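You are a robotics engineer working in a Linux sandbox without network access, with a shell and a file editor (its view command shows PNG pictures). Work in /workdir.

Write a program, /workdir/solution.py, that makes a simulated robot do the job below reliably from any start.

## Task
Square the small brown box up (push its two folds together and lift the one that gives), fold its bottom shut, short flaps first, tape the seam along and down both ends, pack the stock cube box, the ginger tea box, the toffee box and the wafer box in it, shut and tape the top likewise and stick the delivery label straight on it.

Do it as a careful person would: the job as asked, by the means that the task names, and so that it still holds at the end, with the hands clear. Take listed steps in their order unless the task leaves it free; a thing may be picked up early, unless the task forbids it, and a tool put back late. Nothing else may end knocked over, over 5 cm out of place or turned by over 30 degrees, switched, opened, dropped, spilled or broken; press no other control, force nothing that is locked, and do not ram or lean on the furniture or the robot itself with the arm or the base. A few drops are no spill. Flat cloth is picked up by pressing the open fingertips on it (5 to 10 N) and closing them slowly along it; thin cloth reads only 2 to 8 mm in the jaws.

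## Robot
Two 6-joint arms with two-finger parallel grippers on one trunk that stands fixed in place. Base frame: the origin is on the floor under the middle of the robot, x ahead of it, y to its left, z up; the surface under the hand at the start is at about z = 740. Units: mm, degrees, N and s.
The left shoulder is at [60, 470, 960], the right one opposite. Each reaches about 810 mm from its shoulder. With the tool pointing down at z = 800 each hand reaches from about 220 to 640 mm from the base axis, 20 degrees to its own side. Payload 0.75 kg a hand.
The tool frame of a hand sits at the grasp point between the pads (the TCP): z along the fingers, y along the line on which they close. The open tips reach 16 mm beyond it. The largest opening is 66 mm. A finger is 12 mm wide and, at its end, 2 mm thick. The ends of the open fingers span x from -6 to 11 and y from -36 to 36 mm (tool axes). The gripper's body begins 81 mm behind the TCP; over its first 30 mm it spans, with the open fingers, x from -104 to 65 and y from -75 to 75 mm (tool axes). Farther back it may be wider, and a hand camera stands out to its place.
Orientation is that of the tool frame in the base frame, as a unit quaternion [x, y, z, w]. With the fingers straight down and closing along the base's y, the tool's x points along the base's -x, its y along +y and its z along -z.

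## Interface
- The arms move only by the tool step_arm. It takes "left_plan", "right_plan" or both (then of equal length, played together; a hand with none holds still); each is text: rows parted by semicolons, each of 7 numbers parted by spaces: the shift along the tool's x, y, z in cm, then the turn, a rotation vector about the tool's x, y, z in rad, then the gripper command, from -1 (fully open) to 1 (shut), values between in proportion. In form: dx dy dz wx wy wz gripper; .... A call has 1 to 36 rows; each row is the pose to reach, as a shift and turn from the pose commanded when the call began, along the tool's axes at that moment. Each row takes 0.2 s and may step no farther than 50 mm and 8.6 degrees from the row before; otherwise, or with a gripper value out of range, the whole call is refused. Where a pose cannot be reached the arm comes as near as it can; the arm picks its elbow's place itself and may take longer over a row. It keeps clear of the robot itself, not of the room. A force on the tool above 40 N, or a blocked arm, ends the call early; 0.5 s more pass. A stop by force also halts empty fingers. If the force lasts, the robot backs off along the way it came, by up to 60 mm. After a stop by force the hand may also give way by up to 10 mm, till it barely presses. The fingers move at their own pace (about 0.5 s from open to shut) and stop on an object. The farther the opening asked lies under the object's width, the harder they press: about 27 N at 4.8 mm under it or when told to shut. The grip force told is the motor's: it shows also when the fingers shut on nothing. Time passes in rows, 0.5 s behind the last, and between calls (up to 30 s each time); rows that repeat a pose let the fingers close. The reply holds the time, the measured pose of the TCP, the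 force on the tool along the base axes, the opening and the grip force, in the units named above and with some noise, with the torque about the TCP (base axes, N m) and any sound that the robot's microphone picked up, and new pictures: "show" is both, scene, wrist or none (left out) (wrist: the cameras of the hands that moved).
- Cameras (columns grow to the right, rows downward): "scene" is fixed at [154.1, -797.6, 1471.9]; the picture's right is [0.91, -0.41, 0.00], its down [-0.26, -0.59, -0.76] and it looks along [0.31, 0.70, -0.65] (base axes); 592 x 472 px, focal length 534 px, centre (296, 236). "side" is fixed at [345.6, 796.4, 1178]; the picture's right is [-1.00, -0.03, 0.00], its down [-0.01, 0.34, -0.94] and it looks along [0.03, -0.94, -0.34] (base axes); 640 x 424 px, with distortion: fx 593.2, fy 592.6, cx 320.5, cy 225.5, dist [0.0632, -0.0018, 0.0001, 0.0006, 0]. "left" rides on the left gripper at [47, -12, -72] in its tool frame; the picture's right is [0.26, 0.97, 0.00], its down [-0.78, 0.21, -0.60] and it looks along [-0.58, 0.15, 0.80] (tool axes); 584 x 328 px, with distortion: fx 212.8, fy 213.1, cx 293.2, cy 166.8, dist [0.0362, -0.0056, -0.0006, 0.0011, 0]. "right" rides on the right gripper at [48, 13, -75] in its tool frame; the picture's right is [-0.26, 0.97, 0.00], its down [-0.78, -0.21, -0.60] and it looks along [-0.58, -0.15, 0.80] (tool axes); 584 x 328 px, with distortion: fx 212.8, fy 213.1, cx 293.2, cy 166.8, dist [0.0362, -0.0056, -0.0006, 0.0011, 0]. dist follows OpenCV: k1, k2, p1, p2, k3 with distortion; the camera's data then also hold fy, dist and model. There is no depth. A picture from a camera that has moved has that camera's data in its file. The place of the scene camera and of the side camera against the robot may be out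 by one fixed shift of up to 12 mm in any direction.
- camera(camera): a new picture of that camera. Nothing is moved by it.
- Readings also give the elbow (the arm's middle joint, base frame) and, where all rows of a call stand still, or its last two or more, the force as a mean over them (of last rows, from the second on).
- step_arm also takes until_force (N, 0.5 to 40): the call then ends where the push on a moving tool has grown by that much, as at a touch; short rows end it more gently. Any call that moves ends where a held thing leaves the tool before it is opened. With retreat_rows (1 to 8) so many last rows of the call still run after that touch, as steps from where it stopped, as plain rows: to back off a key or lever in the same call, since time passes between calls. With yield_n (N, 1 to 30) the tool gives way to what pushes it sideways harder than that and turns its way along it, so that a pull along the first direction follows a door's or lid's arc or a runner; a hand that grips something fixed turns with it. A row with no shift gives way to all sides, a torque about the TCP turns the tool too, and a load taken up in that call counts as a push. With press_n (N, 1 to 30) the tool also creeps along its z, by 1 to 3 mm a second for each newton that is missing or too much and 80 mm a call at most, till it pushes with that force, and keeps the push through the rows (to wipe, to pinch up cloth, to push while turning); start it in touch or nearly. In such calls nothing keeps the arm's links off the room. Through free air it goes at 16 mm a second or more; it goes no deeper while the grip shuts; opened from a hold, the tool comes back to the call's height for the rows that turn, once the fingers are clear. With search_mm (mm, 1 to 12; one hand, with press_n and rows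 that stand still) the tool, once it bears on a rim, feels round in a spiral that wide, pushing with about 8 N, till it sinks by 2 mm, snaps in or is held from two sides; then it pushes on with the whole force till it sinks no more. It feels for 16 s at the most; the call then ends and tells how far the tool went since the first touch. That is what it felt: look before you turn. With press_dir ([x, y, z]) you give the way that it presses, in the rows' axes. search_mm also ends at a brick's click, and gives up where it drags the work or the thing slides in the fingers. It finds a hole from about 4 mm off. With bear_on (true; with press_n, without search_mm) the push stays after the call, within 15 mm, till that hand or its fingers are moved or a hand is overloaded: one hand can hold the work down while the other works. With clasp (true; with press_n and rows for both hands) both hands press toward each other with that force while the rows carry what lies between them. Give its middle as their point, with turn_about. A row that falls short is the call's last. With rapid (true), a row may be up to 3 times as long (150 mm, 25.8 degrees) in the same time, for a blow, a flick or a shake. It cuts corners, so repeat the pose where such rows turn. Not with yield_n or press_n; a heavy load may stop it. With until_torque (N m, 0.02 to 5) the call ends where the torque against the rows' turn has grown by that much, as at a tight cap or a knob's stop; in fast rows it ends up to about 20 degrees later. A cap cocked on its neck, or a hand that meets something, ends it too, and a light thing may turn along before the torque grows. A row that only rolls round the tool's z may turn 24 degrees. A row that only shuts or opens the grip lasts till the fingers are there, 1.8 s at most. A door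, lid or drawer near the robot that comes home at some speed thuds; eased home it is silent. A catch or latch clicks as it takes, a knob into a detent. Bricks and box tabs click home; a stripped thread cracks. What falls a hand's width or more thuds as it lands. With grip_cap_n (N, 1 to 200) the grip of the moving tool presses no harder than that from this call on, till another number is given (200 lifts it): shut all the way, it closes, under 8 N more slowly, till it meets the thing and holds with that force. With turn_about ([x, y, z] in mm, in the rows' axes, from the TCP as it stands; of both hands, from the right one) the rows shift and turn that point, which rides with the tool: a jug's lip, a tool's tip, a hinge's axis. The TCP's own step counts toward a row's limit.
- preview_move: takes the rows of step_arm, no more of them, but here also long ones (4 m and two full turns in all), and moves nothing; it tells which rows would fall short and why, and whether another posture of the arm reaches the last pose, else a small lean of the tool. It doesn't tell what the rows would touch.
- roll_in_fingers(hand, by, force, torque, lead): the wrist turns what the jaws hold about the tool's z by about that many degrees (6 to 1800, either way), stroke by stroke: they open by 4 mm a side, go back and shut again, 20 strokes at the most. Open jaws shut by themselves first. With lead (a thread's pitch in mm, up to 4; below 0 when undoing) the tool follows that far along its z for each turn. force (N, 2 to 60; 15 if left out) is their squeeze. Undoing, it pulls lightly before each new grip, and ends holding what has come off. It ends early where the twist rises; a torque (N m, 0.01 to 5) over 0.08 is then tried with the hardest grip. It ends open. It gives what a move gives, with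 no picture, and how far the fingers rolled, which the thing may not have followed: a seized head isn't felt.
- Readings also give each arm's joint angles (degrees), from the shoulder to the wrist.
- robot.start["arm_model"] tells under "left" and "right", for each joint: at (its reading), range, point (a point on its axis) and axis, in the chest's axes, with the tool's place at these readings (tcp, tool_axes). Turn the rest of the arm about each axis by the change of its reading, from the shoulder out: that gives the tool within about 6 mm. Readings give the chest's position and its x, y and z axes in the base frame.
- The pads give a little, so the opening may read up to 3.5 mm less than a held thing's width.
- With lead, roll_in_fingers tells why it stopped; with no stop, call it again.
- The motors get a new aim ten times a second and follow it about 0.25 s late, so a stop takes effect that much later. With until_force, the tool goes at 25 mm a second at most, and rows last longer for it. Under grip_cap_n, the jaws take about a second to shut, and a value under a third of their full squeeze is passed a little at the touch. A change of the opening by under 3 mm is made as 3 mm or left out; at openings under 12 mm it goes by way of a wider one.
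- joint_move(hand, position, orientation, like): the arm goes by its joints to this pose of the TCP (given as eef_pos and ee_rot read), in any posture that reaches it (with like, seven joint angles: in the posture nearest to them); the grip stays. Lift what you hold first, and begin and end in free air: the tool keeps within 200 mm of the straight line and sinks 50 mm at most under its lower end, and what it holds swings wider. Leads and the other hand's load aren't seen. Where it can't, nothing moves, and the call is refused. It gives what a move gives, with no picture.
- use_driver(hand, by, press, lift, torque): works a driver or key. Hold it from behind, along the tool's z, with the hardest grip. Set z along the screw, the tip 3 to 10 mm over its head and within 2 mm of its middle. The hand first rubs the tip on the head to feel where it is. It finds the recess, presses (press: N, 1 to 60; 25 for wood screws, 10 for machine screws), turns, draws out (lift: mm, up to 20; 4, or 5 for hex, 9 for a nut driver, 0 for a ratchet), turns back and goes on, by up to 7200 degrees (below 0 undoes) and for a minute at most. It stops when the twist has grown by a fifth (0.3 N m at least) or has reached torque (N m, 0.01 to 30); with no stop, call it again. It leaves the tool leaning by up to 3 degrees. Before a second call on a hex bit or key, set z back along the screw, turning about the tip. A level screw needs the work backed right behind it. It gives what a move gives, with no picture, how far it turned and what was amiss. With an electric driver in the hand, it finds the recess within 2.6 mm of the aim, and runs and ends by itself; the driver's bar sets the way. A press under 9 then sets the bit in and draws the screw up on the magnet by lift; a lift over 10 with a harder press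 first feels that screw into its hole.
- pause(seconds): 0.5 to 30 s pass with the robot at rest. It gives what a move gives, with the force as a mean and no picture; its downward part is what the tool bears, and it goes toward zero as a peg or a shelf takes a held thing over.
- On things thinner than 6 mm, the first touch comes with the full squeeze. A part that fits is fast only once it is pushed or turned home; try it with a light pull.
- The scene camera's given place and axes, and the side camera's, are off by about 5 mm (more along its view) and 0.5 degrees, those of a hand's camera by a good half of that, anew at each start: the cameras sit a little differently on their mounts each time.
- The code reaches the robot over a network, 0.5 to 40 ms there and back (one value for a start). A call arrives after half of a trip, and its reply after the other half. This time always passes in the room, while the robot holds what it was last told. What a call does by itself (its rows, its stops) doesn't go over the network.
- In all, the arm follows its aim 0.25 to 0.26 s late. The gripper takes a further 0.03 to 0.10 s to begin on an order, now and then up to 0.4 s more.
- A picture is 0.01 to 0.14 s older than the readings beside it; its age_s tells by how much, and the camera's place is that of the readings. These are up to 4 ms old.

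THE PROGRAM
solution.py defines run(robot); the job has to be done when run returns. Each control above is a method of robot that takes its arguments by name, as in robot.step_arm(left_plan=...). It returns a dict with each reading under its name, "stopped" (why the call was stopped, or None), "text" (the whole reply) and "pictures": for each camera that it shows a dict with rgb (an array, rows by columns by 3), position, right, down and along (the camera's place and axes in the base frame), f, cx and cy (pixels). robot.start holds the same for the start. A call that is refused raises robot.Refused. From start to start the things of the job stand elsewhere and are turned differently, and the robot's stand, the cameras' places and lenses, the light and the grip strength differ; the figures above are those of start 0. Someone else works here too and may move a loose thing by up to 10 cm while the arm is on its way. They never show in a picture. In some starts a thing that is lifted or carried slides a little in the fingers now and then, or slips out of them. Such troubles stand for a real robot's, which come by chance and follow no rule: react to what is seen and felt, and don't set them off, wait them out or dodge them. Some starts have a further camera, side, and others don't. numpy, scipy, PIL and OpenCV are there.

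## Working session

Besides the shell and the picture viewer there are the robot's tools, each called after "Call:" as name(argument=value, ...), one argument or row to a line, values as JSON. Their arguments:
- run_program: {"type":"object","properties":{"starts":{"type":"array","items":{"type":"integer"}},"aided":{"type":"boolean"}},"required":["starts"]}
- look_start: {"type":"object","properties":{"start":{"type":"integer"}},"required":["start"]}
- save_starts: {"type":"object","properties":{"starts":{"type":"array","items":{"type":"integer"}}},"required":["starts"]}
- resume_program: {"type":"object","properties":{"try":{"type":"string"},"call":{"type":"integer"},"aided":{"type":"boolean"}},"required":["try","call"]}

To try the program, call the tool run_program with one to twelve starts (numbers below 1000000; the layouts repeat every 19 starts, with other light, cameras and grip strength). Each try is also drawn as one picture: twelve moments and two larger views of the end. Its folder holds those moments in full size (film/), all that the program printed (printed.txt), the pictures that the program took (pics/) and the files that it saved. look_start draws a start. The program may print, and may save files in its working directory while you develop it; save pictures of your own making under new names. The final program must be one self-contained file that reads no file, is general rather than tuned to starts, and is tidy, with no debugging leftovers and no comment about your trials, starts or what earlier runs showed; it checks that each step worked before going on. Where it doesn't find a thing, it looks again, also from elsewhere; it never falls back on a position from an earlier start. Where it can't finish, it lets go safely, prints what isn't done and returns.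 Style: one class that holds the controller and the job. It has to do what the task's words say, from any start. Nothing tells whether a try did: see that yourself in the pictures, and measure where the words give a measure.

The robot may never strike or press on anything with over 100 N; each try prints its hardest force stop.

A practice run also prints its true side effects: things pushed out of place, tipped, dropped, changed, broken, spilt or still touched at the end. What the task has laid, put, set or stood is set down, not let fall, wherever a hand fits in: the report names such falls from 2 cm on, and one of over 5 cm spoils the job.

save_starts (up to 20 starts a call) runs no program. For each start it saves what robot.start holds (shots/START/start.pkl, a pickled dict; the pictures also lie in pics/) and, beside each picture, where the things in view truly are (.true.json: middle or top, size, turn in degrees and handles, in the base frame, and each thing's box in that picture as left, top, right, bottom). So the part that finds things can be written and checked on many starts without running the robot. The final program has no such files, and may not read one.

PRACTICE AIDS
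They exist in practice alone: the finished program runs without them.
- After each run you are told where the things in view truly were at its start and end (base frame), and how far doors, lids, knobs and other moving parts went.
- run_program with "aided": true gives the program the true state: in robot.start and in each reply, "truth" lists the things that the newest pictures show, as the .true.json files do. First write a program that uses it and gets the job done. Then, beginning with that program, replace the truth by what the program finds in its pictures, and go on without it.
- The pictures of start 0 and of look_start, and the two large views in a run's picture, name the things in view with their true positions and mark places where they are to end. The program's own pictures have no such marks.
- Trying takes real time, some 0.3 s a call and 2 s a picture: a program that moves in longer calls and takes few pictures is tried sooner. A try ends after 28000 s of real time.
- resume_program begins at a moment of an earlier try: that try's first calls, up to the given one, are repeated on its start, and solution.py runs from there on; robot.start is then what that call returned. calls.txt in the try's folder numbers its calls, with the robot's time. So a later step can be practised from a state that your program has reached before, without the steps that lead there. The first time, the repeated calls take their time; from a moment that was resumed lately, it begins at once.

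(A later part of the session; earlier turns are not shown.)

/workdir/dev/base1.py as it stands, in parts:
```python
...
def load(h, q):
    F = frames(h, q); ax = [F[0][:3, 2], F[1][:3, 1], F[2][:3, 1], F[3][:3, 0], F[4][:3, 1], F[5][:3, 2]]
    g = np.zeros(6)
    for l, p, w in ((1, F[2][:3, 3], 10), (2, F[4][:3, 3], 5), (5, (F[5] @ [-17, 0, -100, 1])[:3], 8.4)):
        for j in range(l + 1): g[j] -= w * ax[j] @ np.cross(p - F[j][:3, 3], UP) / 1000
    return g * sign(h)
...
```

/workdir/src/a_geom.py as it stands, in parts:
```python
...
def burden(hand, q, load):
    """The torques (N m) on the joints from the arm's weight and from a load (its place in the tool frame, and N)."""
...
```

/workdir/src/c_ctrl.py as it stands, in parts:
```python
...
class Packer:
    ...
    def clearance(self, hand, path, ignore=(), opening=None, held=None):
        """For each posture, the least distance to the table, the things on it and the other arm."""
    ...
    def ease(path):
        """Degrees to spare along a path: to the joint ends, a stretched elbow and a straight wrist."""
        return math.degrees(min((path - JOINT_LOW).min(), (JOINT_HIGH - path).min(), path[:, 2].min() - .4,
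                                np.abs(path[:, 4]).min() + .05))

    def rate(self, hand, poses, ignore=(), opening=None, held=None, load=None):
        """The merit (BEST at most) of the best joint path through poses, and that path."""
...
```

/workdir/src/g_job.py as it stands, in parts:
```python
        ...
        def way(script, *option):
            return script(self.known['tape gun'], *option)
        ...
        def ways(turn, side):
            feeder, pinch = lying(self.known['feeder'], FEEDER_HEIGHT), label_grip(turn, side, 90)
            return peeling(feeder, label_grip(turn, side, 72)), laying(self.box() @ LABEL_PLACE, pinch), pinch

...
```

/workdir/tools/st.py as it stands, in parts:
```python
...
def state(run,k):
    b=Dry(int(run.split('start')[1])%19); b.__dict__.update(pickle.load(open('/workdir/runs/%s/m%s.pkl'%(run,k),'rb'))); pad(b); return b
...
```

Call:
run_program(
  starts=[267,268,273,275],
  aided=true,
)

```text
start 267: the program ran to its end; ended at 1626 s after 594 calls; force stops 0; side effects: none; picture: runs/111_start267/film.png
truly, at the start (base frame, mm): stock cube box middle [301.0, 81.0, 755.0], turned 11.0 degrees; small brown box inside top [327.0, -147.0, 818.0], turned -64.0 degrees; ginger tea box middle [289.0, 215.0, 760.0], turned 27.0 degrees; toffee box middle [429.0, 60.0, 756.0], turned 164.0 degrees; wafer box middle [425.0, 203.0, 759.0], turned 168.0 degrees; delivery label middle [573.0, 167.0, 815.0], turned -78.0 degrees; label feeder middle [598.0, 172.0, 777.0], turned -78.0 degrees; small brown box left top flap middle [429.0, -60.0, 748.0], turned to 0.0 degrees (shut 90.0, open 0.0); small brown box left bottom flap middle [276.0, -133.0, 748.0], turned to 0.0 degrees (shut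 90.0, open 0.0); small brown box left wall middle [352.0, -96.0, 748.0], turned to 2.0 degrees (shut 90.0, open 0.0); small brown box front bottom flap middle [288.0, -166.0, 742.0], turned to 0.0 degrees (shut 90.0, open 0.0); small brown box front top flap middle [448.0, -90.0, 742.0], turned to 0.0 degrees (shut 90.0, open 0.0); small brown box back bottom flap middle [352.0, -302.0, 751.0], turned to 0.0 degrees (shut 90.0, open 0.0); small brown box back wall middle [432.0, -263.0, 751.0], turned to 178.0 degrees (shut 90.0, open 0.0); small brown box right bottom flap middle [371.0, -332.0, 744.0], turned to -0.0 degrees (shut 90.0, open 0.0); small brown box back top flap middle [513.0, -225.0, 751.0], turned to 0.0 degrees (shut 90.0, open 0.0)
truly, at the end (base frame, mm): small brown box middle [401.0, -57.0, 792.0], turned -33.0 degrees; stock cube box middle [344.0, -58.0, 762.0], turned 149.0 degrees; small brown box inside top [359.0, -122.0, 748.0], turned -33.0 degrees; ginger tea box middle [383.0, -184.0, 767.0], turned 152.0 degrees; toffee box middle [296.0, -127.0, 763.0], turned 146.0 degrees; wafer box middle [423.0, -114.0, 766.0], turned -32.0 degrees; delivery label middle [367.0, -103.0, 845.0], turned -124.0 degrees; red tape gun middle [458.0, -514.0, 769.0], turned 23.0 degrees; small brown box back top flap middle [339.0, -155.0, 843.0], turned to 90.2 degrees (shut 90.0, open 0.0); small brown box back wall middle [318.0, -187.0, 792.0], turned to 90.4 degrees (shut 90.0, open 0.0); small brown box right top flap middle [421.0, -162.0, 839.0], turned to 90.0 degrees (shut 90.0, open 0.0); small brown box right wall middle [453.0, -183.0, 792.0], turned to 89.6 degrees (shut 90.0, open 0.0); small brown box front top flap middle [380.0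, -89.0, 843.0], turned to 90.3 degrees (shut 90.0, open 0.0); small brown box left top flap middle [298.0, -82.0, 839.0], turned to 90.0 degrees (shut 90.0, open 0.0)
truly, parts that move: small brown box left top flap turns from 90 (shut) to 0 (open) degrees: 0 at the start, 0 to 119.2 on the way, 90 at the end; small brown box left bottom flap turns from 90 (shut) to 0 (open) degrees: 0 at the start, 0 to 127.1 on the way, 89.7 at the end; small brown box left wall turns from 90 (shut) to 0 (open) degrees: 2 at the start, 2 to 92 on the way, 89.6 at the end; small brown box front bottom flap turns from 90 (shut) to 0 (open) degrees: 0 at the start, -1.4 to 90.3 on the way, 90 at the end; small brown box front top flap turns from 90 (shut) to 0 (open) degrees: 0 at the start, -21.5 to 90.3 on the way, 90.3 at the end; small brown box back bottom flap turns from 90 (shut) to 0 (open) degrees: 0 at the start, -10.7 to 90.3 on the way, 90 at the end; small brown box back wall turns from 90 (shut) to 0 (open) degrees: 178 at the start, 88 to 178 on the way, 90.4 at the end; small brown box right bottom flap turns from 90 (shut) to 0 (open) degrees: -0 at the start, -0 to 129.7 on the way, 89.7 at the end
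Could not shut and tape its bottom: a move was stopped in row 5 (right hand): the held thing left the tool; the commanded pose is now the measured one.
Could not turn it over: the left hand cannot get at its work.
Could not shut and tape the top: the tape has gaps.
The box is packed, taped and labelled.

start 268: the program ran to its end; ended at 2133 s after 798 calls; force stops 0; side effects: none; picture: runs/111_start268/film.png
truly, at the start (base frame, mm): stock cube box middle [398.0, -23.0, 755.0], turned -160.0 degrees; small brown box inside top [344.0, -186.0, 818.0], turned -112.0 degrees; ginger tea box middle [384.0, 144.0, 760.0], turned -175.0 degrees; toffee box middle [347.0, 271.0, 756.0], turned 96.0 degrees; wafer box middle [610.0, -57.0, 759.0], turned -71.0 degrees; delivery label middle [572.0, 94.0, 815.0], turned -84.0 degrees; small brown box left wall middle [399.0, -170.0, 748.0], turned to 2.0 degrees (shut 90.0, open 0.0); small brown box left bottom flap middle [320.0, -138.0, 748.0], turned to 0.0 degrees (shut 90.0, open 0.0); small brown box front bottom flap middle [303.0, -169.0, 742.0], turned to 0.0 degrees (shut 90.0, open 0.0); small brown box left top flap middle [478.0, -201.0, 748.0], turned to 0.0 degrees (shut 90.0, open 0.0); small brown box front top flap middle [468.0, -235.0, 742.0], turned to 0.0 degrees (shut 90.0, open 0.0); small brown box back wall middle [330.0, -341.0, 751.0], turned to 178.0 degrees (shut 90.0, open 0.0); small brown box back bottom flap middle [247.0, -308.0, 751.0], turned to 0.0 degrees (shut 90.0, open 0.0); small brown box back top flap middle [412.0, -374.0, 751.0], turned to 0.0 degrees (shut 90.0, open 0.0); small brown box right bottom flap middle [238.0, -342.0, 744.0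], turned to -0.0 degrees (shut 90.0, open 0.0)
truly, at the end (base frame, mm): small brown box middle [398.0, -54.0, 792.0], turned -34.0 degrees; stock cube box middle [336.0, -55.0, 762.0], turned 146.0 degrees; small brown box inside top [355.0, -118.0, 748.0], turned -34.0 degrees; ginger tea box middle [378.0, -180.0, 767.0], turned -35.0 degrees; toffee box middle [294.0, -125.0, 763.0], turned -34.0 degrees; delivery label middle [376.0, -90.0, 846.0], turned -124.0 degrees; red tape gun middle [410.0, -609.0, 769.0], turned 1.0 degrees; small brown box back top flap middle [334.0, -150.0, 843.0], turned to 90.2 degrees (shut 90.0, open 0.0); small brown box back wall middle [312.0, -182.0, 792.0], turned to 90.2 degrees (shut 90.0, open 0.0); small brown box right wall middle [448.0, -181.0, 792.0], turned to 89.8 degrees (shut 90.0, open 0.0); small brown box front top flap middle [377.0, -86.0, 843.0], turned to 90.2 degrees (shut 90.0, open 0.0)
truly, parts that move: small brown box left wall turns from 90 (shut) to 0 (open) degrees: 2 at the start, 2 to 92.6 on the way, 89.8 at the end; small brown box left bottom flap turns from 90 (shut) to 0 (open) degrees: 0 at the start, 0 to 121.1 on the way, 89.7 at the end; small brown box front bottom flap turns from 90 (shut) to 0 (open) degrees: 0 at the start, -1.1 to 90.3 on the way, 90 at the end; small brown box left top flap turns from 90 (shut) to 0 (open) degrees: 0 at the start, 0 to 115.2 on the way, 89.9 at the end; small brown box front top flap turns from 90 (shut) to 0 (open) degrees: 0 at the start, -18.4 to 90.2 on the way, 90.2 at the end; small brown box back wall turns from 90 (shut) to 0 (open) degrees: 178 at the start, 87.4 to 178 on the way, 90.2 at the end; small brown box back bottom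 flap turns from 90 (shut) to 0 (open) degrees: 0 at the start, -11 to 90.3 on the way, 90 at the end; small brown box back top flap turns from 90 (shut) to 0 (open) degrees: 0 at the start, -25.8 to 90.3 on the way, 90.2 at the end
Could not square the box: the wafer box has tipped over.
Could not square the box: the wafer box has tipped over.
Could not shut and tape its bottom: the tape has gaps.
Could not shut and tape its bottom: the tape has gaps.
Could not pack 4 of the goods: the left hand cannot get at its work.
The box is packed, taped and labelled.

start 273: the program ran to its end; ended at 1560 s after 609 calls; force stops 2, the hardest at 40 N; side effects: order gun is still touched; picture: runs/111_start273/film.png
truly, at the start (base frame, mm): small brown box middle [319.0, -153.0, 742.0], turned -80.0 degrees; stock cube box middle [330.0, 60.0, 755.0], turned -93.0 degrees; small brown box inside top [275.0, -161.0, 818.0], turned -80.0 degrees; ginger tea box middle [304.0, 259.0, 760.0], turned 74.0 degrees; toffee box middle [448.0, 64.0, 756.0], turned -40.0 degrees; wafer box middle [456.0, 219.0, 759.0], turned 21.0 degrees; delivery label middle [598.0, 136.0, 815.0], turned -113.0 degrees; small brown box left wall middle [313.0, -118.0, 748.0], turned to 2.0 degrees (shut 90.0, open 0.0); small brown box left top flap middle [397.0, -103.0, 748.0], turned to 0.0 degrees (shut 90.0, open 0.0); small brown box left bottom flap middle [229.0, -133.0, 748.0], turned to 0.0 degrees (shut 90.0, open 0.0); small brown box front bottom flap middle [232.0, -169.0, 742.0], turned to 0.0 degrees (shut 90.0, open 0.0); small brown box back wall middle [346.0, -300.0, 751.0], turned to 178.0 degrees (shut 90.0, open 0.0); small brown box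 front top flap middle [407.0, -137.0, 742.0], turned to 0.0 degrees (shut 90.0, open 0.0); small brown box back bottom flap middle [258.0, -316.0, 751.0], turned to 0.0 degrees (shut 90.0, open 0.0); label feeder middle [622.0, 126.0, 777.0], turned -113.0 degrees; small brown box back top flap middle [433.0, -285.0, 751.0], turned to 0.0 degrees (shut 90.0, open 0.0)
truly, at the end (base frame, mm): small brown box middle [356.0, -5.0, 792.0], turned -35.0 degrees; stock cube box middle [289.0, -2.0, 762.0], turned -35.0 degrees; small brown box inside top [312.0, -68.0, 748.0], turned -35.0 degrees; ginger tea box middle [330.0, -132.0, 767.0], turned 147.0 degrees; toffee box middle [249.0, -75.0, 763.0], turned 145.0 degrees; wafer box middle [381.0, -68.0, 766.0], turned 146.0 degrees; delivery label middle [598.0, 136.0, 815.0], turned -113.0 degrees; red tape gun middle [309.0, -322.0, 989.0], turned -101.0 degrees; small brown box back top flap middle [290.0, -100.0, 843.0], turned to 90.3 degrees (shut 90.0, open 0.0); small brown box right top flap middle [372.0, -111.0, 839.0], turned to 90.0 degrees (shut 90.0, open 0.0); small brown box back wall middle [268.0, -132.0, 792.0], turned to 90.3 degrees (shut 90.0, open 0.0); small brown box right wall middle [404.0, -132.0, 792.0], turned to 89.7 degrees (shut 90.0, open 0.0); small brown box front top flap middle [334.0, -37.0, 843.0], turned to 90.3 degrees (shut 90.0, open 0.0); small brown box left top flap middle [251.0, -26.0, 839.0], turned to 90.0 degrees (shut 90.0, open 0.0); small brown box back bottom flap middle [290.0, -100.0, 742.0], turned to 90.0 degrees (shut 90.0, open 0.0); small brown box left wall middle [220.0, -5.0, 792.0], turned to 89.7 degrees (shut 90.0, open 0.0)
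truly, parts that move: small brown box left wall turns from 90 (shut) to 0 (open) degrees: 2 at the start, 2 to 96.8 on the way, 89.7 at the end; small brown box left top flap turns from 90 (shut) to 0 (open) degrees: 0 at the start, 0 to 119.9 on the way, 90 at the end; small brown box left bottom flap turns from 90 (shut) to 0 (open) degrees: 0 at the start, 0 to 121.8 on the way, 89.7 at the end; small brown box front bottom flap turns from 90 (shut) to 0 (open) degrees: 0 at the start, -7.5 to 90.3 on the way, 90 at the end; small brown box back wall turns from 90 (shut) to 0 (open) degrees: 178 at the start, 83.2 to 178 on the way, 90.3 at the end; small brown box front top flap turns from 90 (shut) to 0 (open) degrees: 0 at the start, -19 to 90.3 on the way, 90.3 at the end; small brown box back bottom flap turns from 90 (shut) to 0 (open) degrees: 0 at the start, -7.9 to 90.3 on the way, 90 at the end; small brown box back top flap turns from 90 (shut) to 0 (open) degrees: 0 at the start, -25.5 to 90.3 on the way, 90.3 at the end
Could not shut and tape its bottom: the long flap has jammed on a short one.
Could not shut and tape the top: the right hand cannot get at its work.
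Could not let go: the right hand cannot get at its work.
Could not let go: the right hand cannot get at its work.
Could not let go: the right hand cannot get at its work.
Could not let go: the right hand cannot get at its work.
Could not let go: the right hand cannot get at its work.
Could not shut and tape the top: the box is not to be seen.
Could not let go: the right hand cannot get at its work.
Could not let go: the right hand cannot get at its work.
Could not let go: the right hand cannot get at its work.
Could not let go: the right hand cannot get at its work.
Could not let go: the right hand cannot get at its work.
Could not shut and tape the top: the long flaps are not down.
Could not let go: the right hand cannot get at its work.
Could not let go: the right hand cannot get at its work.
Could not let go: the right hand cannot get at its work.
Could not let go: the right hand cannot get at its work.
Could not let go: the right hand cannot get at its work.
Could not shut and tape the top: the box is not to be seen.
Could not let go: the right hand cannot get at its work.
Could not let go: the right hand cannot get at its work.
Could not let go: the right hand cannot get at its work.
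Could not let go: the right hand cannot get at its work.
Could not let go: the right hand cannot get at its work.
Could not shut and tape the top: the box is not to be seen.
Could not let go: the right hand cannot get at its work.
Could not let go: the right hand cannot get at its work.
Could not let go: the right hand cannot get at its work.
Could not let go: the right hand cannot get at its work.
Could not let go: the right hand cannot get at its work.
Could not let go: the right hand cannot get at its work.
Could not let go: the right hand cannot get at its work.
Could not let go: the right hand cannot get at its work.
Could not let go: the right hand cannot get at its work.
Could not let go: the right hand cannot get at its work.
Could not let go: the right hand cannot get at its work.
Not done: shut and tape the top, stick the label on, clear the hands.

start 275: the program ran to its end; ended at 1380 s after 497 calls; force stops 0; side effects: none; picture: runs/111_start275/film.png
truly, at the start (base frame, mm): small brown box middle [405.0, -105.0, 742.0], turned -84.0 degrees; stock cube box middle [408.0, 68.0, 755.0], turned 171.0 degrees; small brown box inside top [360.0, -110.0, 818.0], turned -84.0 degrees; ginger tea box middle [328.0, 271.0, 760.0], turned 85.0 degrees; toffee box middle [442.0, 170.0, 756.0], turned 96.0 degrees; wafer box middle [589.0, 260.0, 759.0], turned -172.0 degrees; delivery label middle [610.0, 132.0, 815.0], turned -111.0 degrees; small brown box left bottom flap middle [316.0, -79.0, 748.0], turned to 0.0 degrees (shut 90.0, open 0.0); small brown box front bottom flap middle [316.0, -114.0, 742.0], turned to 0.0 degrees (shut 90.0, open 0.0); small brown box left wall middle [401.0, -70.0, 748.0], turned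 to 2.0 degrees (shut 90.0, open 0.0); small brown box back bottom flap middle [332.0, -264.0, 751.0], turned to 0.0 degrees (shut 90.0, open 0.0); small brown box left top flap middle [485.0, -61.0, 748.0], turned to 0.0 degrees (shut 90.0, open 0.0); small brown box back wall middle [420.0, -254.0, 751.0], turned to 178.0 degrees (shut 90.0, open 0.0); small brown box front top flap middle [493.0, -96.0, 742.0], turned to 0.0 degrees (shut 90.0, open 0.0); small brown box right bottom flap middle [339.0, -298.0, 744.0], turned to -0.0 degrees (shut 90.0, open 0.0); small brown box right wall middle [424.0, -289.0, 744.0], turned to 2.0 degrees (shut 90.0, open 0.0)
truly, at the end (base frame, mm): small brown box middle [413.0, -56.0, 792.0], turned -39.0 degrees; stock cube box middle [348.0, -52.0, 762.0], turned -39.0 degrees; small brown box inside top [365.0, -116.0, 748.0], turned -39.0 degrees; ginger tea box middle [436.0, -118.0, 767.0], turned 142.0 degrees; toffee box middle [302.0, -116.0, 763.0], turned -38.0 degrees; wafer box middle [389.0, -183.0, 766.0], turned 145.0 degrees; delivery label middle [385.0, -93.0, 845.0], turned -129.0 degrees; small brown box back top flap middle [341.0, -146.0, 843.0], turned to 90.2 degrees (shut 90.0, open 0.0); small brown box right top flap middle [423.0, -162.0, 839.0], turned to 90.0 degrees (shut 90.0, open 0.0); small brown box back wall middle [317.0, -176.0, 792.0], turned to 90.2 degrees (shut 90.0, open 0.0); small brown box right wall middle [452.0, -186.0, 792.0], turned to 89.8 degrees (shut 90.0, open 0.0); red tape gun middle [565.0, -407.0, 769.0], turned 19.0 degrees
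truly, parts that move: small brown box left bottom flap turns from 90 (shut) to 0 (open) degrees: 0 at the start, 0 to 129.7 on the way, 89.7 at the end; small brown box front bottom flap turns from 90 (shut) to 0 (open) degrees: 0 at the start, -1 to 90.3 on the way, 90 at the end; small brown box left wall turns from 90 (shut) to 0 (open) degrees: 2 at the start, 2 to 90.5 on the way, 89.8 at the end; small brown box back bottom flap turns from 90 (shut) to 0 (open) degrees: 0 at the start, -10.6 to 90.3 on the way, 90 at the end; small brown box left top flap turns from 90 (shut) to 0 (open) degrees: 0 at the start, 0 to 117.8 on the way, 90 at the end; small brown box back wall turns from 90 (shut) to 0 (open) degrees: 178 at the start, 89.5 to 178 on the way, 90.2 at the end; small brown box front top flap turns from 90 (shut) to 0 (open) degrees: 0 at the start, -24.1 to 90.3 on the way, 90.3 at the end; small brown box right bottom flap turns from 90 (shut) to 0 (open) degrees: -0 at the start, -0 to 128.2 on the way, 89.7 at the end
Could not pack 2 of the goods: a move was stopped in row 5 (left hand): the held thing left the tool; the commanded pose is now the measured one.
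The box is packed, taped and labelled.
```

```bash
cd /workdir && cp bak/final110.py solution.py; grep TROUBLE runs/111_start273/log.txt | head -4 | cut -c1-300; n=$(grep TROUBLE runs/111_start273/log.txt | sed -n 2p | cut -d' ' -f2); ./lg 111_start273 $((n-42)) $((n+6)) | cut -c1-200
```

```text
TROUBLE 173 shut and tape its bottom RuntimeError('the long flap has jammed on a short one') ['seal:2247', 'shut:2028', 'fold_in:2021']
TROUBLE 513 shut and tape the top RuntimeError('the right hand cannot get at its work') ['seal:2248', 'tape:2208', 'put_back:1490', 'put:1471', 'reach:1107']
TROUBLE 515 let go RuntimeError('the right hand cannot get at its work') ['let_go:2357', 'put_back:1490', 'put:1471', 'reach:1107']
TROUBLE 516 let go RuntimeError('the right hand cannot get at its work') ['let_go:2357', 'put_back:1490', 'put:1471', 'reach:1107']
fit 472 see/fit:1326 [ 357. -110.7 -32.2 -0.6 85.2 37.3 85. -9.2] hits [107] of [123] doubt 0.3
SAW upright [357 -111 -32 -1 85 37 85 -9] error [3 6 1]
474 shut/fold:1973 R [356 -219 933] e[0 0 4] F[1 0 1]
475 shut/fold:1974 R [391 -163 862] e[1 2 8] F[2 2 4] btf 90 ltf 90 rtf 90
477 seal/shut:2036 L [346 -95 860] e[6 -8 39] F[-3 3 20] ftf 90
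478 seal/shut:2037 R [358 -218 955] e[0 -1 0] F[3 3 1]
fit 480 seal/shut/<genexpr>/see/fit:1326 [ 356.9 -109.2 -32.1 -1.1 90.1 91.3 90.1 92.8] hits [109] of [111] doubt 0.4
SAW upright [357 -109 -32 -1 90 91 90 93] error [3 8 0]
fit 482 see/fit:1326 [ 566.3 -446.4 19.3 0. ] hits [72] of [83] doubt 0.4
SAW tape gun [566 -446 19 0] error [3 5 0]
fit 484 see/fit:1326 [ 563.9 -444.7 18.7 0. ] hits [123] of [128] doubt 0.1
SAW tape gun [564 -445 19 0] error [1 6 0]
486 take_gun/take:1457 R [529 -475 811] e[-1 0 3] F[1 0 2] w44.1
487 take/settle:1458 R [527 -475 804] e[-4 0 -4] F[-1 0 1] w44.1
fit 488 take/unmoved:1459 [ 563.3 -443.8 19.2 0. ] hits [150] of [184] doubt 0.1
489 take_gun/take:1460 R [527 -474 763] e[-3 1 -2] F[0 0 2] w44.1
490 take/jaws:1461 R [528 -474 764] e[-3 1 -2] F[0 -1 3] w21.8 g33 red t [562 -449 769] y18 t0
491 tape/take_gun:2137 R [467 -532 827] e[0 0 2] F[-4 3 -2] w21.8 red t [506 -514 833] y28 t62
492 tape/take_gun:2137 R [470 -539 885] e[-2 0 -2] F[0 0 -6] w21.8 red t [511 -525 888] y31 t79
493 reach/travel:1110 R [523 -330 1179] e[0 0 -3] F[6 -1 -4] w21.8 red t [499 -332 1221] y96 t76
494 reach/travel:1110 R [488 -299 1162] e[1 0 -1] F[5 1 -4] w21.8 red t [468 -287 1118] y110 t91
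495 reach/travel:1110 R [474 -310 1159] e[-1 1 0] F[4 2 -3] w21.8 red t [462 -309 1109] y102 t94
496 reach/travel:1110 R [620 -267 940] e[0 -1 0] F[-6 0 -2] w21.8 red t [590 -265 899] y145 t92
498 tape/roll:2146 R [622 -268 880] e[-1 -1 1] F[-6 0 -2] w21.8 phi 150 t90 roller [133 -10 21] fk [135 -1 18] box [2 -8 0]
499 roll_on/roll:2146 R [612 -268 884] e[9 -13 4] F[12 -4 -8] w21.8 phi 148 t91 roller [127 -13 18] fk [128 0 17] box [2 -8 0]
> 499 heard: rip
500 roll_on/roll:2146 R [617 -270 898] e[3 -8 2] F[-4 -1 -1] w21.8 phi 156 t91 roller [124 -13 58] fk [124 -1 57] box [2 -8 0]
> 500 heard: rip
501 tape/roll:2146 R [523 -205 1037] e[-1 0 -2] F[5 1 -5] w21.8 phi 109 t89 roller [101 -13 79] fk [104 -1 78] box [0 -8 0]
> 501 heard: rip
503 land/roll:2146 R [446 -156 1040] e[1 0 15] F[4 0 4] w21.8 phi 96 t90 roller [50 -9 66] fk [55 7 66] box [0 -8 0]
> 503 heard: rip, rip
504 seal/tape:2199 L [422 -68 860] e[7 -8 41] F[-3 6 18]
505 tape/roll:2146 R [321 -77 1040] e[2 0 14] F[4 2 3] w21.8 phi 96 t90 roller [-101 -9 65] fk [-94 8 66] box [0 -8 0]
> 505 heard: rip, rip, rip, rip
506 tape/roll:2146 R [157 3 1006] e[1 -1 0] F[1 -4 -2] w21.8 phi 48 t93 roller [-130 -14 52] fk [-126 1 59] box [0 -8 0]
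507 tape/roll:2146 R [111 69 918] e[-1 0 2] F[2 -4 -3] w21.8 phi 14 t79 roller [-129 -4 49] fk [-131 0 60] box [0 -8 0]
509 roll_on/roll:2146 R [115 63 910] e[-13 4 3] F[-8 9 -6] w22.2 phi 16 t80 roller [-127 -12 36] fk [-124 1 49] box [0 -8 0]
> 509 heard: rip
510 roll_on/roll:2146 R [124 66 895] e[-8 2 4] F[-4 1 -2] w22.2 phi 20 t78 roller [-128 -12 9] fk [-123 1 23] box [0 -8 0]
> 510 heard: rip
511 seal/tape/cut/<genexpr>/roll:2146 R [189 -7 973] e[-6 3 4] F[-4 6 -4] w22.2 phi 60 t93 roller [-133 -8 0] fk [-119 3 9] box [0 -8 0]
> 511 heard: snap, rip, snap
512 tape/roll:2146 R [162 9 1011] e[0 -1 -2] F[0 0 -7] w22.2 phi 61 t92 roller [-165 -14 37] fk [-151 -2 47] box [0 -8 0]
513 seal/tape:2206 L [439 19 939] e[2 0 -1] F[6 -5 1]
TROUBLE 513 shut and tape the top RuntimeError('the right hand cannot get at its work') ['seal:2248', 'tape:2208', 'put_back:1490', 'put:1471', 'reach:1107']
MARK T514 call 514
515 let_go:2355 R [131 -29 1060] e[0 -1 -2] F[0 4 -5] w22.2 red t [156 -62 1026] y-30 t92
TROUBLE 515 let go RuntimeError('the right hand cannot get at its work') ['let_go:2357', 'put_back:1490', 'put:1471', 'reach:1107']
MARK T516 call 516
TROUBLE 516 let go RuntimeError('the right hand cannot get at its work') ['let_go:2357', 'put_back:1490', 'put:1471', 'reach:1107']
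MARK T517 call 517
TROUBLE 517 let go RuntimeError('the right hand cannot get at its work') ['let_go:2357', 'put_back:1490', 'put:1471', 'reach:1107']
MARK T518 call 518
TROUBLE 518 let go RuntimeError('the right hand cannot get at its work') ['let_go:2357', 'put_back:1490', 'put:1471', 'reach:1107']
MARK T519 call 519
TROUBLE 519 let go RuntimeError('the right hand cannot get at its work') ['let_go:2357', 'put_back:1490', 'put:1471', 'reach:1107']
MARK T520 call 520
```

```bash
cd /workdir && sed -n 1,75p src/f_carry.py; sed -n '/def postures/,$p' src/c_ctrl.py
```

```text
    # -------------------------------------------------------------- carrying things

    def take(self, hand, name, script, options, width, opening, force):
        """Closes a hand on a thing, the best way that a script gives, and gives the option for that way.

        A way goes down to the grip in three poses; the fourth is where the thing would be put back.
        """
        def plan():
            option, _ = self.best(options, lambda *o: self.rate(hand, script(*o), (name, 'table'), opening)[0])
            self.reach(hand, script(*option), (name, 'table'))
            return option, script(*option)
        for _ in range(5):
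            self.opening[hand], before = opening, self.known[name]
            plan()
            change = self.see(hand, name, here=True) - before
            if abs(change[3]) > .5:
                raise RuntimeError('the %s has tipped over' % name)
            if np.linalg.norm(change[:2]) > 15:
                continue
            self.opening[hand] = opening
            option, way = plan()
            self.move({hand: way[1]}, mm=16)
            self.settle(hand)
            if self.unmoved(hand, name):
                self.move({hand: way[2]}, mm=8)
                if -5 < self.jaws(hand, 0, rows=6, grip_cap_n=force) - width < 9:
                    self.holding[hand] = (name, way, opening, width)
                    del self.solids[name]
                    return option
                self.jaws(hand, opening, grip_cap_n=200)
            self.move({hand: way[1::-1]}, mm=16)
        raise RuntimeError('the fingers missed the %s' % name)

    def put(self, hand, way, opening, into=None):
        """Sets what a hand holds down at the end of a way, and goes back along it."""
        self.reach(hand, way, ('table',))
        if into and not self.unmoved(hand, into):
            raise RuntimeError('the box has been moved')
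        self.move({hand: way[1:-1]}, mm=14)
        self.settle(hand)
        self.move({hand: way[-1]}, mm=6)
        self.unload(hand)
        self.jaws(hand, opening, rows=3)
        self.move({hand: way[1::-1] if into else descent(way[-1])[0]}, mm=14, grip_cap_n=200)

    def lost(self, hand):
        return hand in self.holding and self.reading[hand + '_width'] < self.holding[hand][3] - 7

    def unload(self, hand):
        self.load[hand], self.held[hand] = np.zeros(4), np.zeros((0, 4))
        return self.holding.pop(hand)[0]

    def put_back(self, hand):
        name, way, opening, _ = self.holding[hand]
        self.put(hand, way[:2:-1], opening)
        self.note(name, self.known[name])

    def draw(self, hand, name, script, options, *grasp):
        """Draws a thing over the table, to a place that comes first in each of a script's options."""
        place, *_ = self.take(hand, name, script, options, *grasp)
        _, way, *grasp = self.holding[hand]
        self.known[name], self.holding[hand] = place, (name, way[:3] + way[-1:], *grasp)
        self.move({hand: way[3:]}, mm=7, deg=3)
        self.put_back(hand)
        self.see(hand, name, here=True)

    def drag(self, name, point, pull, turns, force, slants=(6,)):
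        """Draws a thing over the table by bearing on it with the shut right hand."""
        options = [(abs(slant) / 4, turn, slant) for turn in turns for slant in slants]
        way, _ = self.choose('right', partial(dragging, point, pull), options, (name, 'table'), 0)
        self.opening['right'] = 0
        self.reach('right', way, (name, 'table'))
        self.move({'right': way[1]}, mm=12)
        self.move({'right': [shifted(way[2], -(force and self.bear('right', force)) * UP), way[3]]}, mm=6)
    def postures(self, hand, T):
        found = [q - self.offset[hand] for q in inverse(hand, shifted(T, -self.base[hand]))]
        return [q for q in found if (q > JOINT_LOW).all() and (q < JOINT_HIGH).all()]

    def balls(self, hand, path, opening=None, held=None):
        """Centres (postures x balls x 3) and radii of the balls round an arm, its hand and its load."""
        if opening is None:
            opening = self.reading[hand + '_width'] if hand in self.holding else self.opening[hand]
        points, _, R = chain(hand, np.atleast_2d(path) + self.offset[hand])
        points = points + self.base[hand]
        local = np.vstack([hand_balls(hand, opening), self.held[hand] if held is None else held])
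        share = np.linspace(.15, 1, 6)[:, None]
        fore = points[:, 4:5] + share * (points[:, 2:3] - points[:, 4:5])
        centres = points[:, 5:6] + local[:, :3] @ R.transpose(0, 2, 1)
        return np.concatenate([centres, fore], 1), np.r_[local[:, 3], [36] * 6]

    def obstacles(self, ignore=()):
        return [solid for name in self.solids if name not in ignore for solid in self.solids[name]]

    def arm_gap(self, hand, path):
        """For each posture, the distance to the other arm."""
        (centres, radii), (theirs, sizes) = self.balls(hand, path), self.balls(OTHER[hand], self.wanted[OTHER[hand]])
        square = (centres ** 2).sum(-1)[..., None] + (theirs[0] ** 2).sum(-1) - 2 * centres @ theirs[0].T
        return ((np.sqrt(np.maximum(square, 0)) - sizes).min(-1) - radii).min(1)

    def clearance(self, hand, path, ignore=(), opening=None, held=None):
        """For each posture, the least distance to the table, the things on it and the other arm."""
        centres, radii = self.balls(hand, path, opening, held)
        room = np.full(centres.shape[:2], 999.0) if 'table' in ignore else centres[..., 2] - TABLE
        for solid in self.obstacles(ignore):
            room = np.minimum(room, block_distance(centres, solid))
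        room = (room - radii).min(1)
        return room if 'arm' in ignore else np.minimum(room, self.arm_gap(hand, path) - 15)

    # -------------------------------------------------------------- planning

    def follow(self, hand, q, poses, counts):
        """The joint path from q along straight lines through poses, or None if the arm cannot follow."""
        path, start = [q], self.tool(hand, q)
        for T, count in zip(poses, counts):
            done, step = 0.0, 1 / count
            while done < 1 - 1e-9:
                found = self.postures(hand, between(start, T, min(1, done + step)))
                found = [f for f in found if np.abs(f - path[-1]).max() < .25]
                if found:
                    path.append(found[0])
                    done, step = done + step, min(2 * step, 1 / count)
                elif step * count > .2:
                    step /= 2
                else:
                    return None
            start = T

    @staticmethod
    def counts(start, poses, mm, deg):
        steps = [apart(A, B) for A, B in zip([start] + poses, poses)]
        return [max(1, math.ceil(max(far / mm, turn / deg))) for far, turn in steps]

    def ways(self, hand, poses):
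        """The joint paths, one for each posture of the wrist that can do it, through these poses."""
        counts = self.counts(poses[0], poses[1:], 30, 7)
        paths = [self.follow(hand, q, poses[1:], counts) for q in self.postures(hand, poses[0])]
        return [p for p in paths if p is not None]

    @staticmethod
    def ease(path):
        """Degrees to spare along a path: to the joint ends, a stretched elbow and a straight wrist."""
        return math.degrees(min((path - JOINT_LOW).min(), (JOINT_HIGH - path).min(), path[:, 2].min() - .4,
                                np.abs(path[:, 4]).min() + .05))

    def rate(self, hand, poses, ignore=(), opening=None, held=None, load=None):
        """The merit (BEST at most) of the best joint path through poses, and that path."""
        best = (-999, None)
        for path in self.ways(hand, poses):
            spare = STRENGTH - burden(hand, path, self.load[hand] if load is None else load)[:, 1].max()
            ease = min(self.ease(path), 10 * spare)
            room = self.clearance(hand, path, (*ignore, 'arm'), opening, held).min()
            merit = min(ease, 15) + min(room, 12) + 4 * min(ease - 4, 0) + 4 * min(room - 1, 0)
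            merit -= .3 * np.abs(path[0] - self.wanted[hand]).sum()
            best = max(best, (merit, path), key=lambda r: r[0])
        return best

    @staticmethod
    def best(options, merit):
        """Of options (cost, ...), the one whose merit less its cost is greatest, without its cost; and its merit."""
        score, found = -9999, (None, -999)
        for cost, *option in sorted(options, key=lambda o: o[0]):
            if score >= BEST - 2 - cost:
                break
            value = merit(*option)
            if value - cost > score:
                score, found = value - cost, (option, value)
        return found

    def choose(self, hand, script, options, ignore=(), opening=None):
        """The poses that a script gives for the best of its options, and their merit."""
        option, merit = self.best(options, lambda *o: self.rate(hand, script(*o), ignore, opening)[0])
        return script(*option), merit

    def route(self, hand, start, goal):
        """Corners of a joint path between two postures that keeps clear of everything and spares load and shoulder.

        What the hand holds stays over the table.
        """
        ends, scale = np.array([start, goal]), np.array([500, 500, 400, 200, 250, 120])
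        at_ends, margin = self.clearance(hand, ends), 22

        def length(a, b):
            return np.linalg.norm((a - b) * scale, axis=-1)

        def lever(path):
            return np.abs(np.cross(self.load[hand][:3], chain(hand, path)[2][:, 2])[:, 1]).max()

        def strain(path):
            return burden(hand, path, self.load[hand])[:, 1].max()

        def overhang(path):
            x, y, _ = chain(hand, path)[0][:, 5].T
            return max(self.table[0] + 45 - x.min(), y.max() + 45 - self.table[1], 0) if hand in self.holding else 0

        def free(a, b):
            path = np.vstack([np.linspace(c, d, int(length(c, d) / 12) + 2)
                              for c, d in itertools.pairwise(crossing(a, b))])
            if lever(path) > max(lever(ends) + 1, 16) or strain(path) > max(strain(ends) + .05, STRENGTH - 1) \
                    or overhang(path) > overhang(ends) + 3 + 30 * (22 - margin):
                return False
            needed = np.minimum((at_ends - 2 + margin / 150 * length(path[:, None], ends)).min(1), margin)
            return (self.clearance(hand, path) >= needed).all()

        if free(start, goal):
            return [start, goal]
        trees = [[[start]], [[goal]]]
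        for attempt in range(1600):
            mine, theirs, margin = trees[attempt % 2], trees[1 - attempt % 2], min(22, 28 - attempt / 70)
            branch = mine[self.random.integers(len(mine))]
            new = branch[-1] + self.random.uniform(0, .4) * (theirs[0][0] - branch[-1])
            new = new + (self.random.normal(size=6) - [0, 1, .5, 0, 0, 0]) * self.random.uniform(20, 110) / scale
            new = np.clip(new, np.maximum(JOINT_LOW, [-1, -.9, .5, -9, -9, -9]),
                          np.minimum(JOINT_HIGH, [1.8, 9, 2.7, 9, 9, 9]))
            if abs(new[4]) < .2 or not free(branch[-1], new):
                continue
            mine.append(branch + [new])
            nearest = min(theirs, key=lambda b: length(b[-1], new) * self.random.uniform(.6, 1))
            if free(new, nearest[-1]):
                corners = (mine[-1] + nearest[::-1])[::1 - 2 * (attempt % 2)]
                short = [0]
                while short[-1] < len(corners) - 1:
                    short.append(next(k for k in range(len(corners) - 1, short[-1], -1)
                                      if k == short[-1] + 1 or free(corners[short[-1]], corners[k])))
                return [corners[k] for k in short]
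        raise RuntimeError('the %s arm has no free way' % hand)

    # -------------------------------------------------------------- moving

    def call(self, control, **arguments):
        """Calls one of the robot's controls, and keeps its readings and what was heard."""
        reply = getattr(self.robot, control)(**arguments)
        if 'clock' in reply:
            self.reading = reply
        self.heard += ''.join(line for line in reply['text'].split('\n') if line.startswith('heard'))
        return reply

    def play(self, paths, **options):
        """Plays joint paths of equal length, aiming past sag and friction, and tells whether the arms kept to them.

        After a mere jolt it goes on.
        """
        first = stops = 0
        while first < len(next(iter(paths.values()))):
            plans = {hand + '_plan': self.rows(hand, path[first:first + 36]) for hand, path in paths.items()}
            reply = self.call('step_arm', **plans, **options)
            if not reply['stopped'] and 'out of reach' not in reply['text']:
                first, paths = first + 36, {hand: self.as_gone(hand, path) for hand, path in paths.items()}
                continue
            jolt = re.search(r'row (\d+).*(held thing left|passed its limit)', reply['text'])
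            first, stops = first + (int(jolt[1]) - 1 if jolt else 0), stops + 1
            harmless = jolt and stops < 3 and all(
                not self.lost(hand) and apart(self.at(hand), self.tool(hand, path[first]))[0] < 30
                for hand, path in paths.items())
            for hand in paths:
                q = self.wanted[hand] = self.joints(hand)
                self.command[hand] = forward(hand, q - .5 * lag(hand, q, 0, self.load[hand]))
                self.way[hand], self.trim[hand] = np.zeros(6), np.zeros(6)
            for hand in SIDE:
                self.anchor(hand)
            if not reply['stopped']:
                return False
            if not harmless:
                raise RuntimeError('a move was %s' % reply['stopped'])
        return True

    def as_gone(self, hand, path):
        """A nearly straight wrist may bend the other way instead of rolling round. Then the path goes on that way."""
        rolled = (self.joints(hand) - self.wanted[hand]) * [0, 0, 0, 1, 0, 1]
        if abs(rolled[3]) > np.pi / 2:
            bent = np.array([*path, self.wanted[hand]]) * [1, 1, 1, 1, -1, 1]
            *path, self.wanted[hand] = bent + np.pi * np.sign(rolled)
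        return path

    def anchor(self, hand):
        """Rows build on the last command, which a stop leaves in doubt: this sets it anew, if the robot allows it."""
        aim = self.wanted[hand] + self.trim[hand] - lag(hand, self.wanted[hand], self.way[hand], self.load[hand])
        T = forward(hand, aim)
        try:
            self.call('joint_move', hand=hand, like=np.insert(np.degrees(aim), 2, 0).tolist(),
                      position=T[:3, 3].tolist(), orientation=Rotation.from_matrix(T[:3, :3]).as_quat().tolist())
            self.command[hand] = T
            self.adrift.discard(hand)
        except self.robot.Refused:
            self.adrift.add(hand)

    def rows(self, hand, path):
        """The plan for step_arm that takes an arm along a joint path."""
        origin, rows = inv(self.command[hand]), []
        for q in path:
            self.way[hand] = np.clip(self.way[hand] + np.degrees(q - self.wanted[hand]) / .1, -1, 1)
            self.wanted[hand] = q
            self.trim[hand] = self.trim[hand] * (self.trim[hand] * self.way[hand] > 0)
            aim = forward(hand, q + self.trim[hand] - lag(hand, q, self.way[hand], self.load[hand]))
            far, turn = apart(self.command[hand], aim)
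            self.command[hand] = between(self.command[hand], aim, 1 / max(far / 49, turn / 8.4, 1))
            step = origin @ self.command[hand]
            gripper = 1 if hand in self.holding else 1 - 2 * self.opening[hand] / OPEN
            rows.append(' '.join('%.6f' % v for v in (*step[:3, 3] / 10, *rotvec(step[:3, :3]), gripper)))
        return ';'.join(rows)

    def move(self, targets, mm=24, deg=5, **options):
        """Moves hands along straight lines, each to a pose or through a list of poses, mm and deg a row."""
        targets = {h: [T] if isinstance(T, np.ndarray) else list(T) for h, T in targets.items()}
        counts = np.max([self.counts(self.aim(h), T, mm, deg) for h, T in targets.items()], 0)
        paths = {h: [self.wanted[h]] for h in targets}
        for leg, count in enumerate(counts):
            for count in (count, 2 * count, 4 * count):
                legs = {h: self.follow(h, paths[h][-1], [T[leg]], [count]) for h, T in targets.items()}
                if any(p is None for p in legs.values()):
                    raise RuntimeError('a move is out of reach')
                if len({len(p) for p in legs.values()}) == 1:
                    break
            for hand, path in legs.items():
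                paths[hand] += list(path[1:]) + [path[-1]] * (max(map(len, legs.values())) - len(path))
        if not self.play({h: p[1:] for h, p in paths.items()}, **options):
            raise RuntimeError('an arm could not follow')

    def travel(self, hand, goal, tries=3):
        """Takes an arm round whatever is in its way to a posture, more slowly if it carries something.

        With a load that would tip, the wrist changes sides where the forearm is level.
        """
        self.trim[hand], ends, path = np.zeros(6), [self.wanted[hand], goal], []
        pace = .65 if hand in self.holding else 1
        if self.load[hand][:3].any() and ends[0][4] * goal[4] < 0:
            ends[1:1] = [np.r_[.3, -.35, 2.15, np.sign(q[3:5]) * [1.57, .2], .5 - 1.57 * np.sign(q[3])] for q in ends]
        stops = [q for a, b in zip(ends[::2], ends[1::2]) for q in self.route(hand, a, b)]
        for a, b in [leg for pair in itertools.pairwise(stops) for leg in itertools.pairwise(crossing(*pair))]:
            poses = [forward(hand, q) for q in np.linspace(a, b, 13)]
            far, turn = 12 * np.max([apart(*pair) for pair in itertools.pairwise(poses)], 0)
            count = math.ceil(max(far / 36, turn / 6.8, np.abs(a - b).max() / .2, .5) / pace)
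            shares = (.3, *range(1, count), count - .3) if np.delete(a - b, 4).any() else ()
            path += [a + (b - a) * k / count for k in (*shares, count)]
        if not self.play({hand: path + [goal]}) or not np.allclose(self.wanted[hand], goal):
            if tries == 1:
                raise RuntimeError('the %s arm could not follow' % hand)
            self.travel(hand, goal, tries - 1)
        elif hand in self.adrift:
            self.anchor(hand)

    def go_to_any(self, hand, postures, plain=0):
        """Travels to the nearest of some postures; plain is how much it counts that the forearm is not rolled."""
        self.travel(hand, min(postures, key=lambda q: np.abs(q - self.wanted[hand]).sum() + plain * abs(q[3])))

    def park(self, hand):
        rest = pose([300, 450 * SIDE[hand], 1090], rot(EY, -25) @ DOWN)
        rests = [rest @ pose(R=rot(UP, roll)) for roll in range(0, 360, 45)]
        self.go_to_any(hand, [q for T in rests for q in self.postures(hand, T)])

    def reach(self, hand, poses, ignore=()):
        """Travels to the first of some poses, in the posture from which the rest are best followed."""
        merit, path = self.rate(hand, poses, ignore)
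        if merit < WORST:
            raise RuntimeError('the %s hand cannot get at its work' % hand)
        if OTHER[hand] not in self.busy and self.arm_gap(hand, path).min() < 50:
            self.park(OTHER[hand])
        self.travel(hand, path[0])

    def settle(self, *hands):
        """Makes up for what friction still holds the joints back."""
        for hand in hands:
            error = self.wanted[hand] - self.joints(hand)
            self.trim[hand] = self.trim[hand] + np.where(error * self.way[hand] > 0, error, 0)
        self.play({h: [self.wanted[h]] for h in hands})

    def bear(self, hand, force):
        """Lowers a hand till it bears down with this force, and gives how far. The arm is stiffer close in."""
        step = max(1.2, (np.linalg.norm((self.aim(hand)[:3, 3] - SHOULDER[hand])[:2]) / 300) ** 2)
        for count in range(1, 16):
            self.move({hand: shifted(self.aim(hand), -step * UP)})
            if self.reading[hand + '_contact_force'][2] > force:
                return count * step
        raise RuntimeError('the %s hand finds nothing to bear on' % hand)

    def jaws(self, hand, opening, rows=2, **options):
        """Opens or shuts a hand where it is, and gives the opening that it comes to."""
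        self.opening[hand] = opening
        self.play({hand: [self.wanted[hand]] * rows}, **options)
        return self.reading[hand + '_width']
```

```bash
cd /workdir && cat tools/st.py; sed -n '/^GUN_LIFTS/,/^def taping(/p' src/b_ways.py; grep -n "GUN_LIFTS\|^BEST\|WORST =" src/*.py; cat > /tmp/c.py <<'EOF'
exec(open('/workdir/tools/st.py').read())
b=state('111_start273','T514'); name,way,op,w=b.holding['right']
print(b.rate('right',way[:2:-1],('table',))[0]); 
for p in b.ways('right',way[:2:-1]):
    print(np.degrees(p[[0,-1]]).round(), 'ease',b.ease(p),'burden',burden('right',p,b.load['right'])[:,1].max())
    for n in b.solids: print(n, b.clearance('right',p,[m for m in b.solids if m!=n]+['table','arm']).min().round(1),end='; ')
print(b.known)
EOF
python3 /tmp/c.py
```

```text
# exec this; state('078_start25','T491') gives a Dry in that state; why(b,hand,poses,ignore,...) tells what limits the merit
exec(open('/workdir/tools/dry4.py').read().split("def one(")[0])
def state(run,k):
    b=Dry(int(run.split('start')[1])%19); b.__dict__.update(pickle.load(open('/workdir/runs/%s/m%s.pkl'%(run,k),'rb'))); pad(b); return b
def why(b,hand,poses,ignore=(),opening=None,held=None,load=None):
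    out=[]
    for p in b.ways(hand,poses):
        sp=STRENGTH-burden(hand,p,b.load[hand] if load is None else load)[:,1].max()
        lo,hi=np.degrees(p-JOINT_LOW).min(0),np.degrees(JOINT_HIGH-p).min(0)
        names=[n for n in list(b.solids)+['table'] if n not in ignore]
        cl={n:b.clearance(hand,p,[m for m in list(b.solids)+['table','arm'] if m!=n],opening,held) for n in names};n=min(cl,key=lambda n:cl[n].min())
        out.append('q4%+d lo q%d %.0f hi q%d %.0f elbow %.0f wrist %.0f spare %.1f room %s %.1f at %d/%d'%(np.sign(p[0,4]),lo.argmin(),lo.min(),hi.argmin(),hi.min(),np.degrees(p[:,2].min()-.4),np.degrees(np.abs(p[:,4]).min()+.05),sp,n,cl[n].min(),cl[n].argmin(),len(p)))
    return '%.0f: '%b.rate(hand,poses,ignore,opening,held,load)[0]+' || '.join(out)
src/c_ctrl.py:7:BEST, GOOD, WORST = 27, 8, -25
src/c_ctrl.py:12:GUN_LIFTS = [(abs(aside - 76) / 10 - turn / 8 + nearer / 15, aside, turn, nearer)
src/g_job.py:461:            return self.choose('right', partial(gun_picking, x, 15), GUN_LIFTS, ('tape gun', 'table'), 44)[1]
src/g_job.py:522:        options = [(costs[slant] + cost, slant, *lift) for slant in costs for cost, *lift in GUN_LIFTS]
-102.93362178169643
[[-28.  53.  69.  44. 117. 142.]
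 [ -2.  34. 104.   8.  29. 149.]] ease 5.088756401713451 burden 11.013801084372226
stand 120.0; shoulders 125.2; box 146.1; feeder 421.9; leaflet -20.1; {'flat': array([ 335.8, -223.7,  -79.7]), 'tape gun': array([ 563.9, -444.7,   18.7,    0. ]), 'feeder': array([596.6, 142.4, -22.7]), 'leaflet': array([ 730.6, -257.5,   -7.8]), 'stock cube box': array([ 346. , -226.3,   87.8,    0. ]), 'ginger tea box': array([ 406.6, -236.9, -164.9,    0. ]), 'toffee box': array([ 350.1, -241.5,   14.9,    0. ]), 'wafer box': array([ 411.8, -227.4,   15.4,    0. ]), 'tube': array([ 338.1, -223.5,   10. ,   13.3,    0.5,    0.5,   -0.1,   -0.2]), 'inverted': array([ 370. , -235. ,    6. ,    1.2,   90.3,   91.8,   90.1,   93.6]), 'upright': array([ 358.2, -110. ,  -32.1,   -1.1,   90.1,   91.3,   90.1,   92.8])}
```

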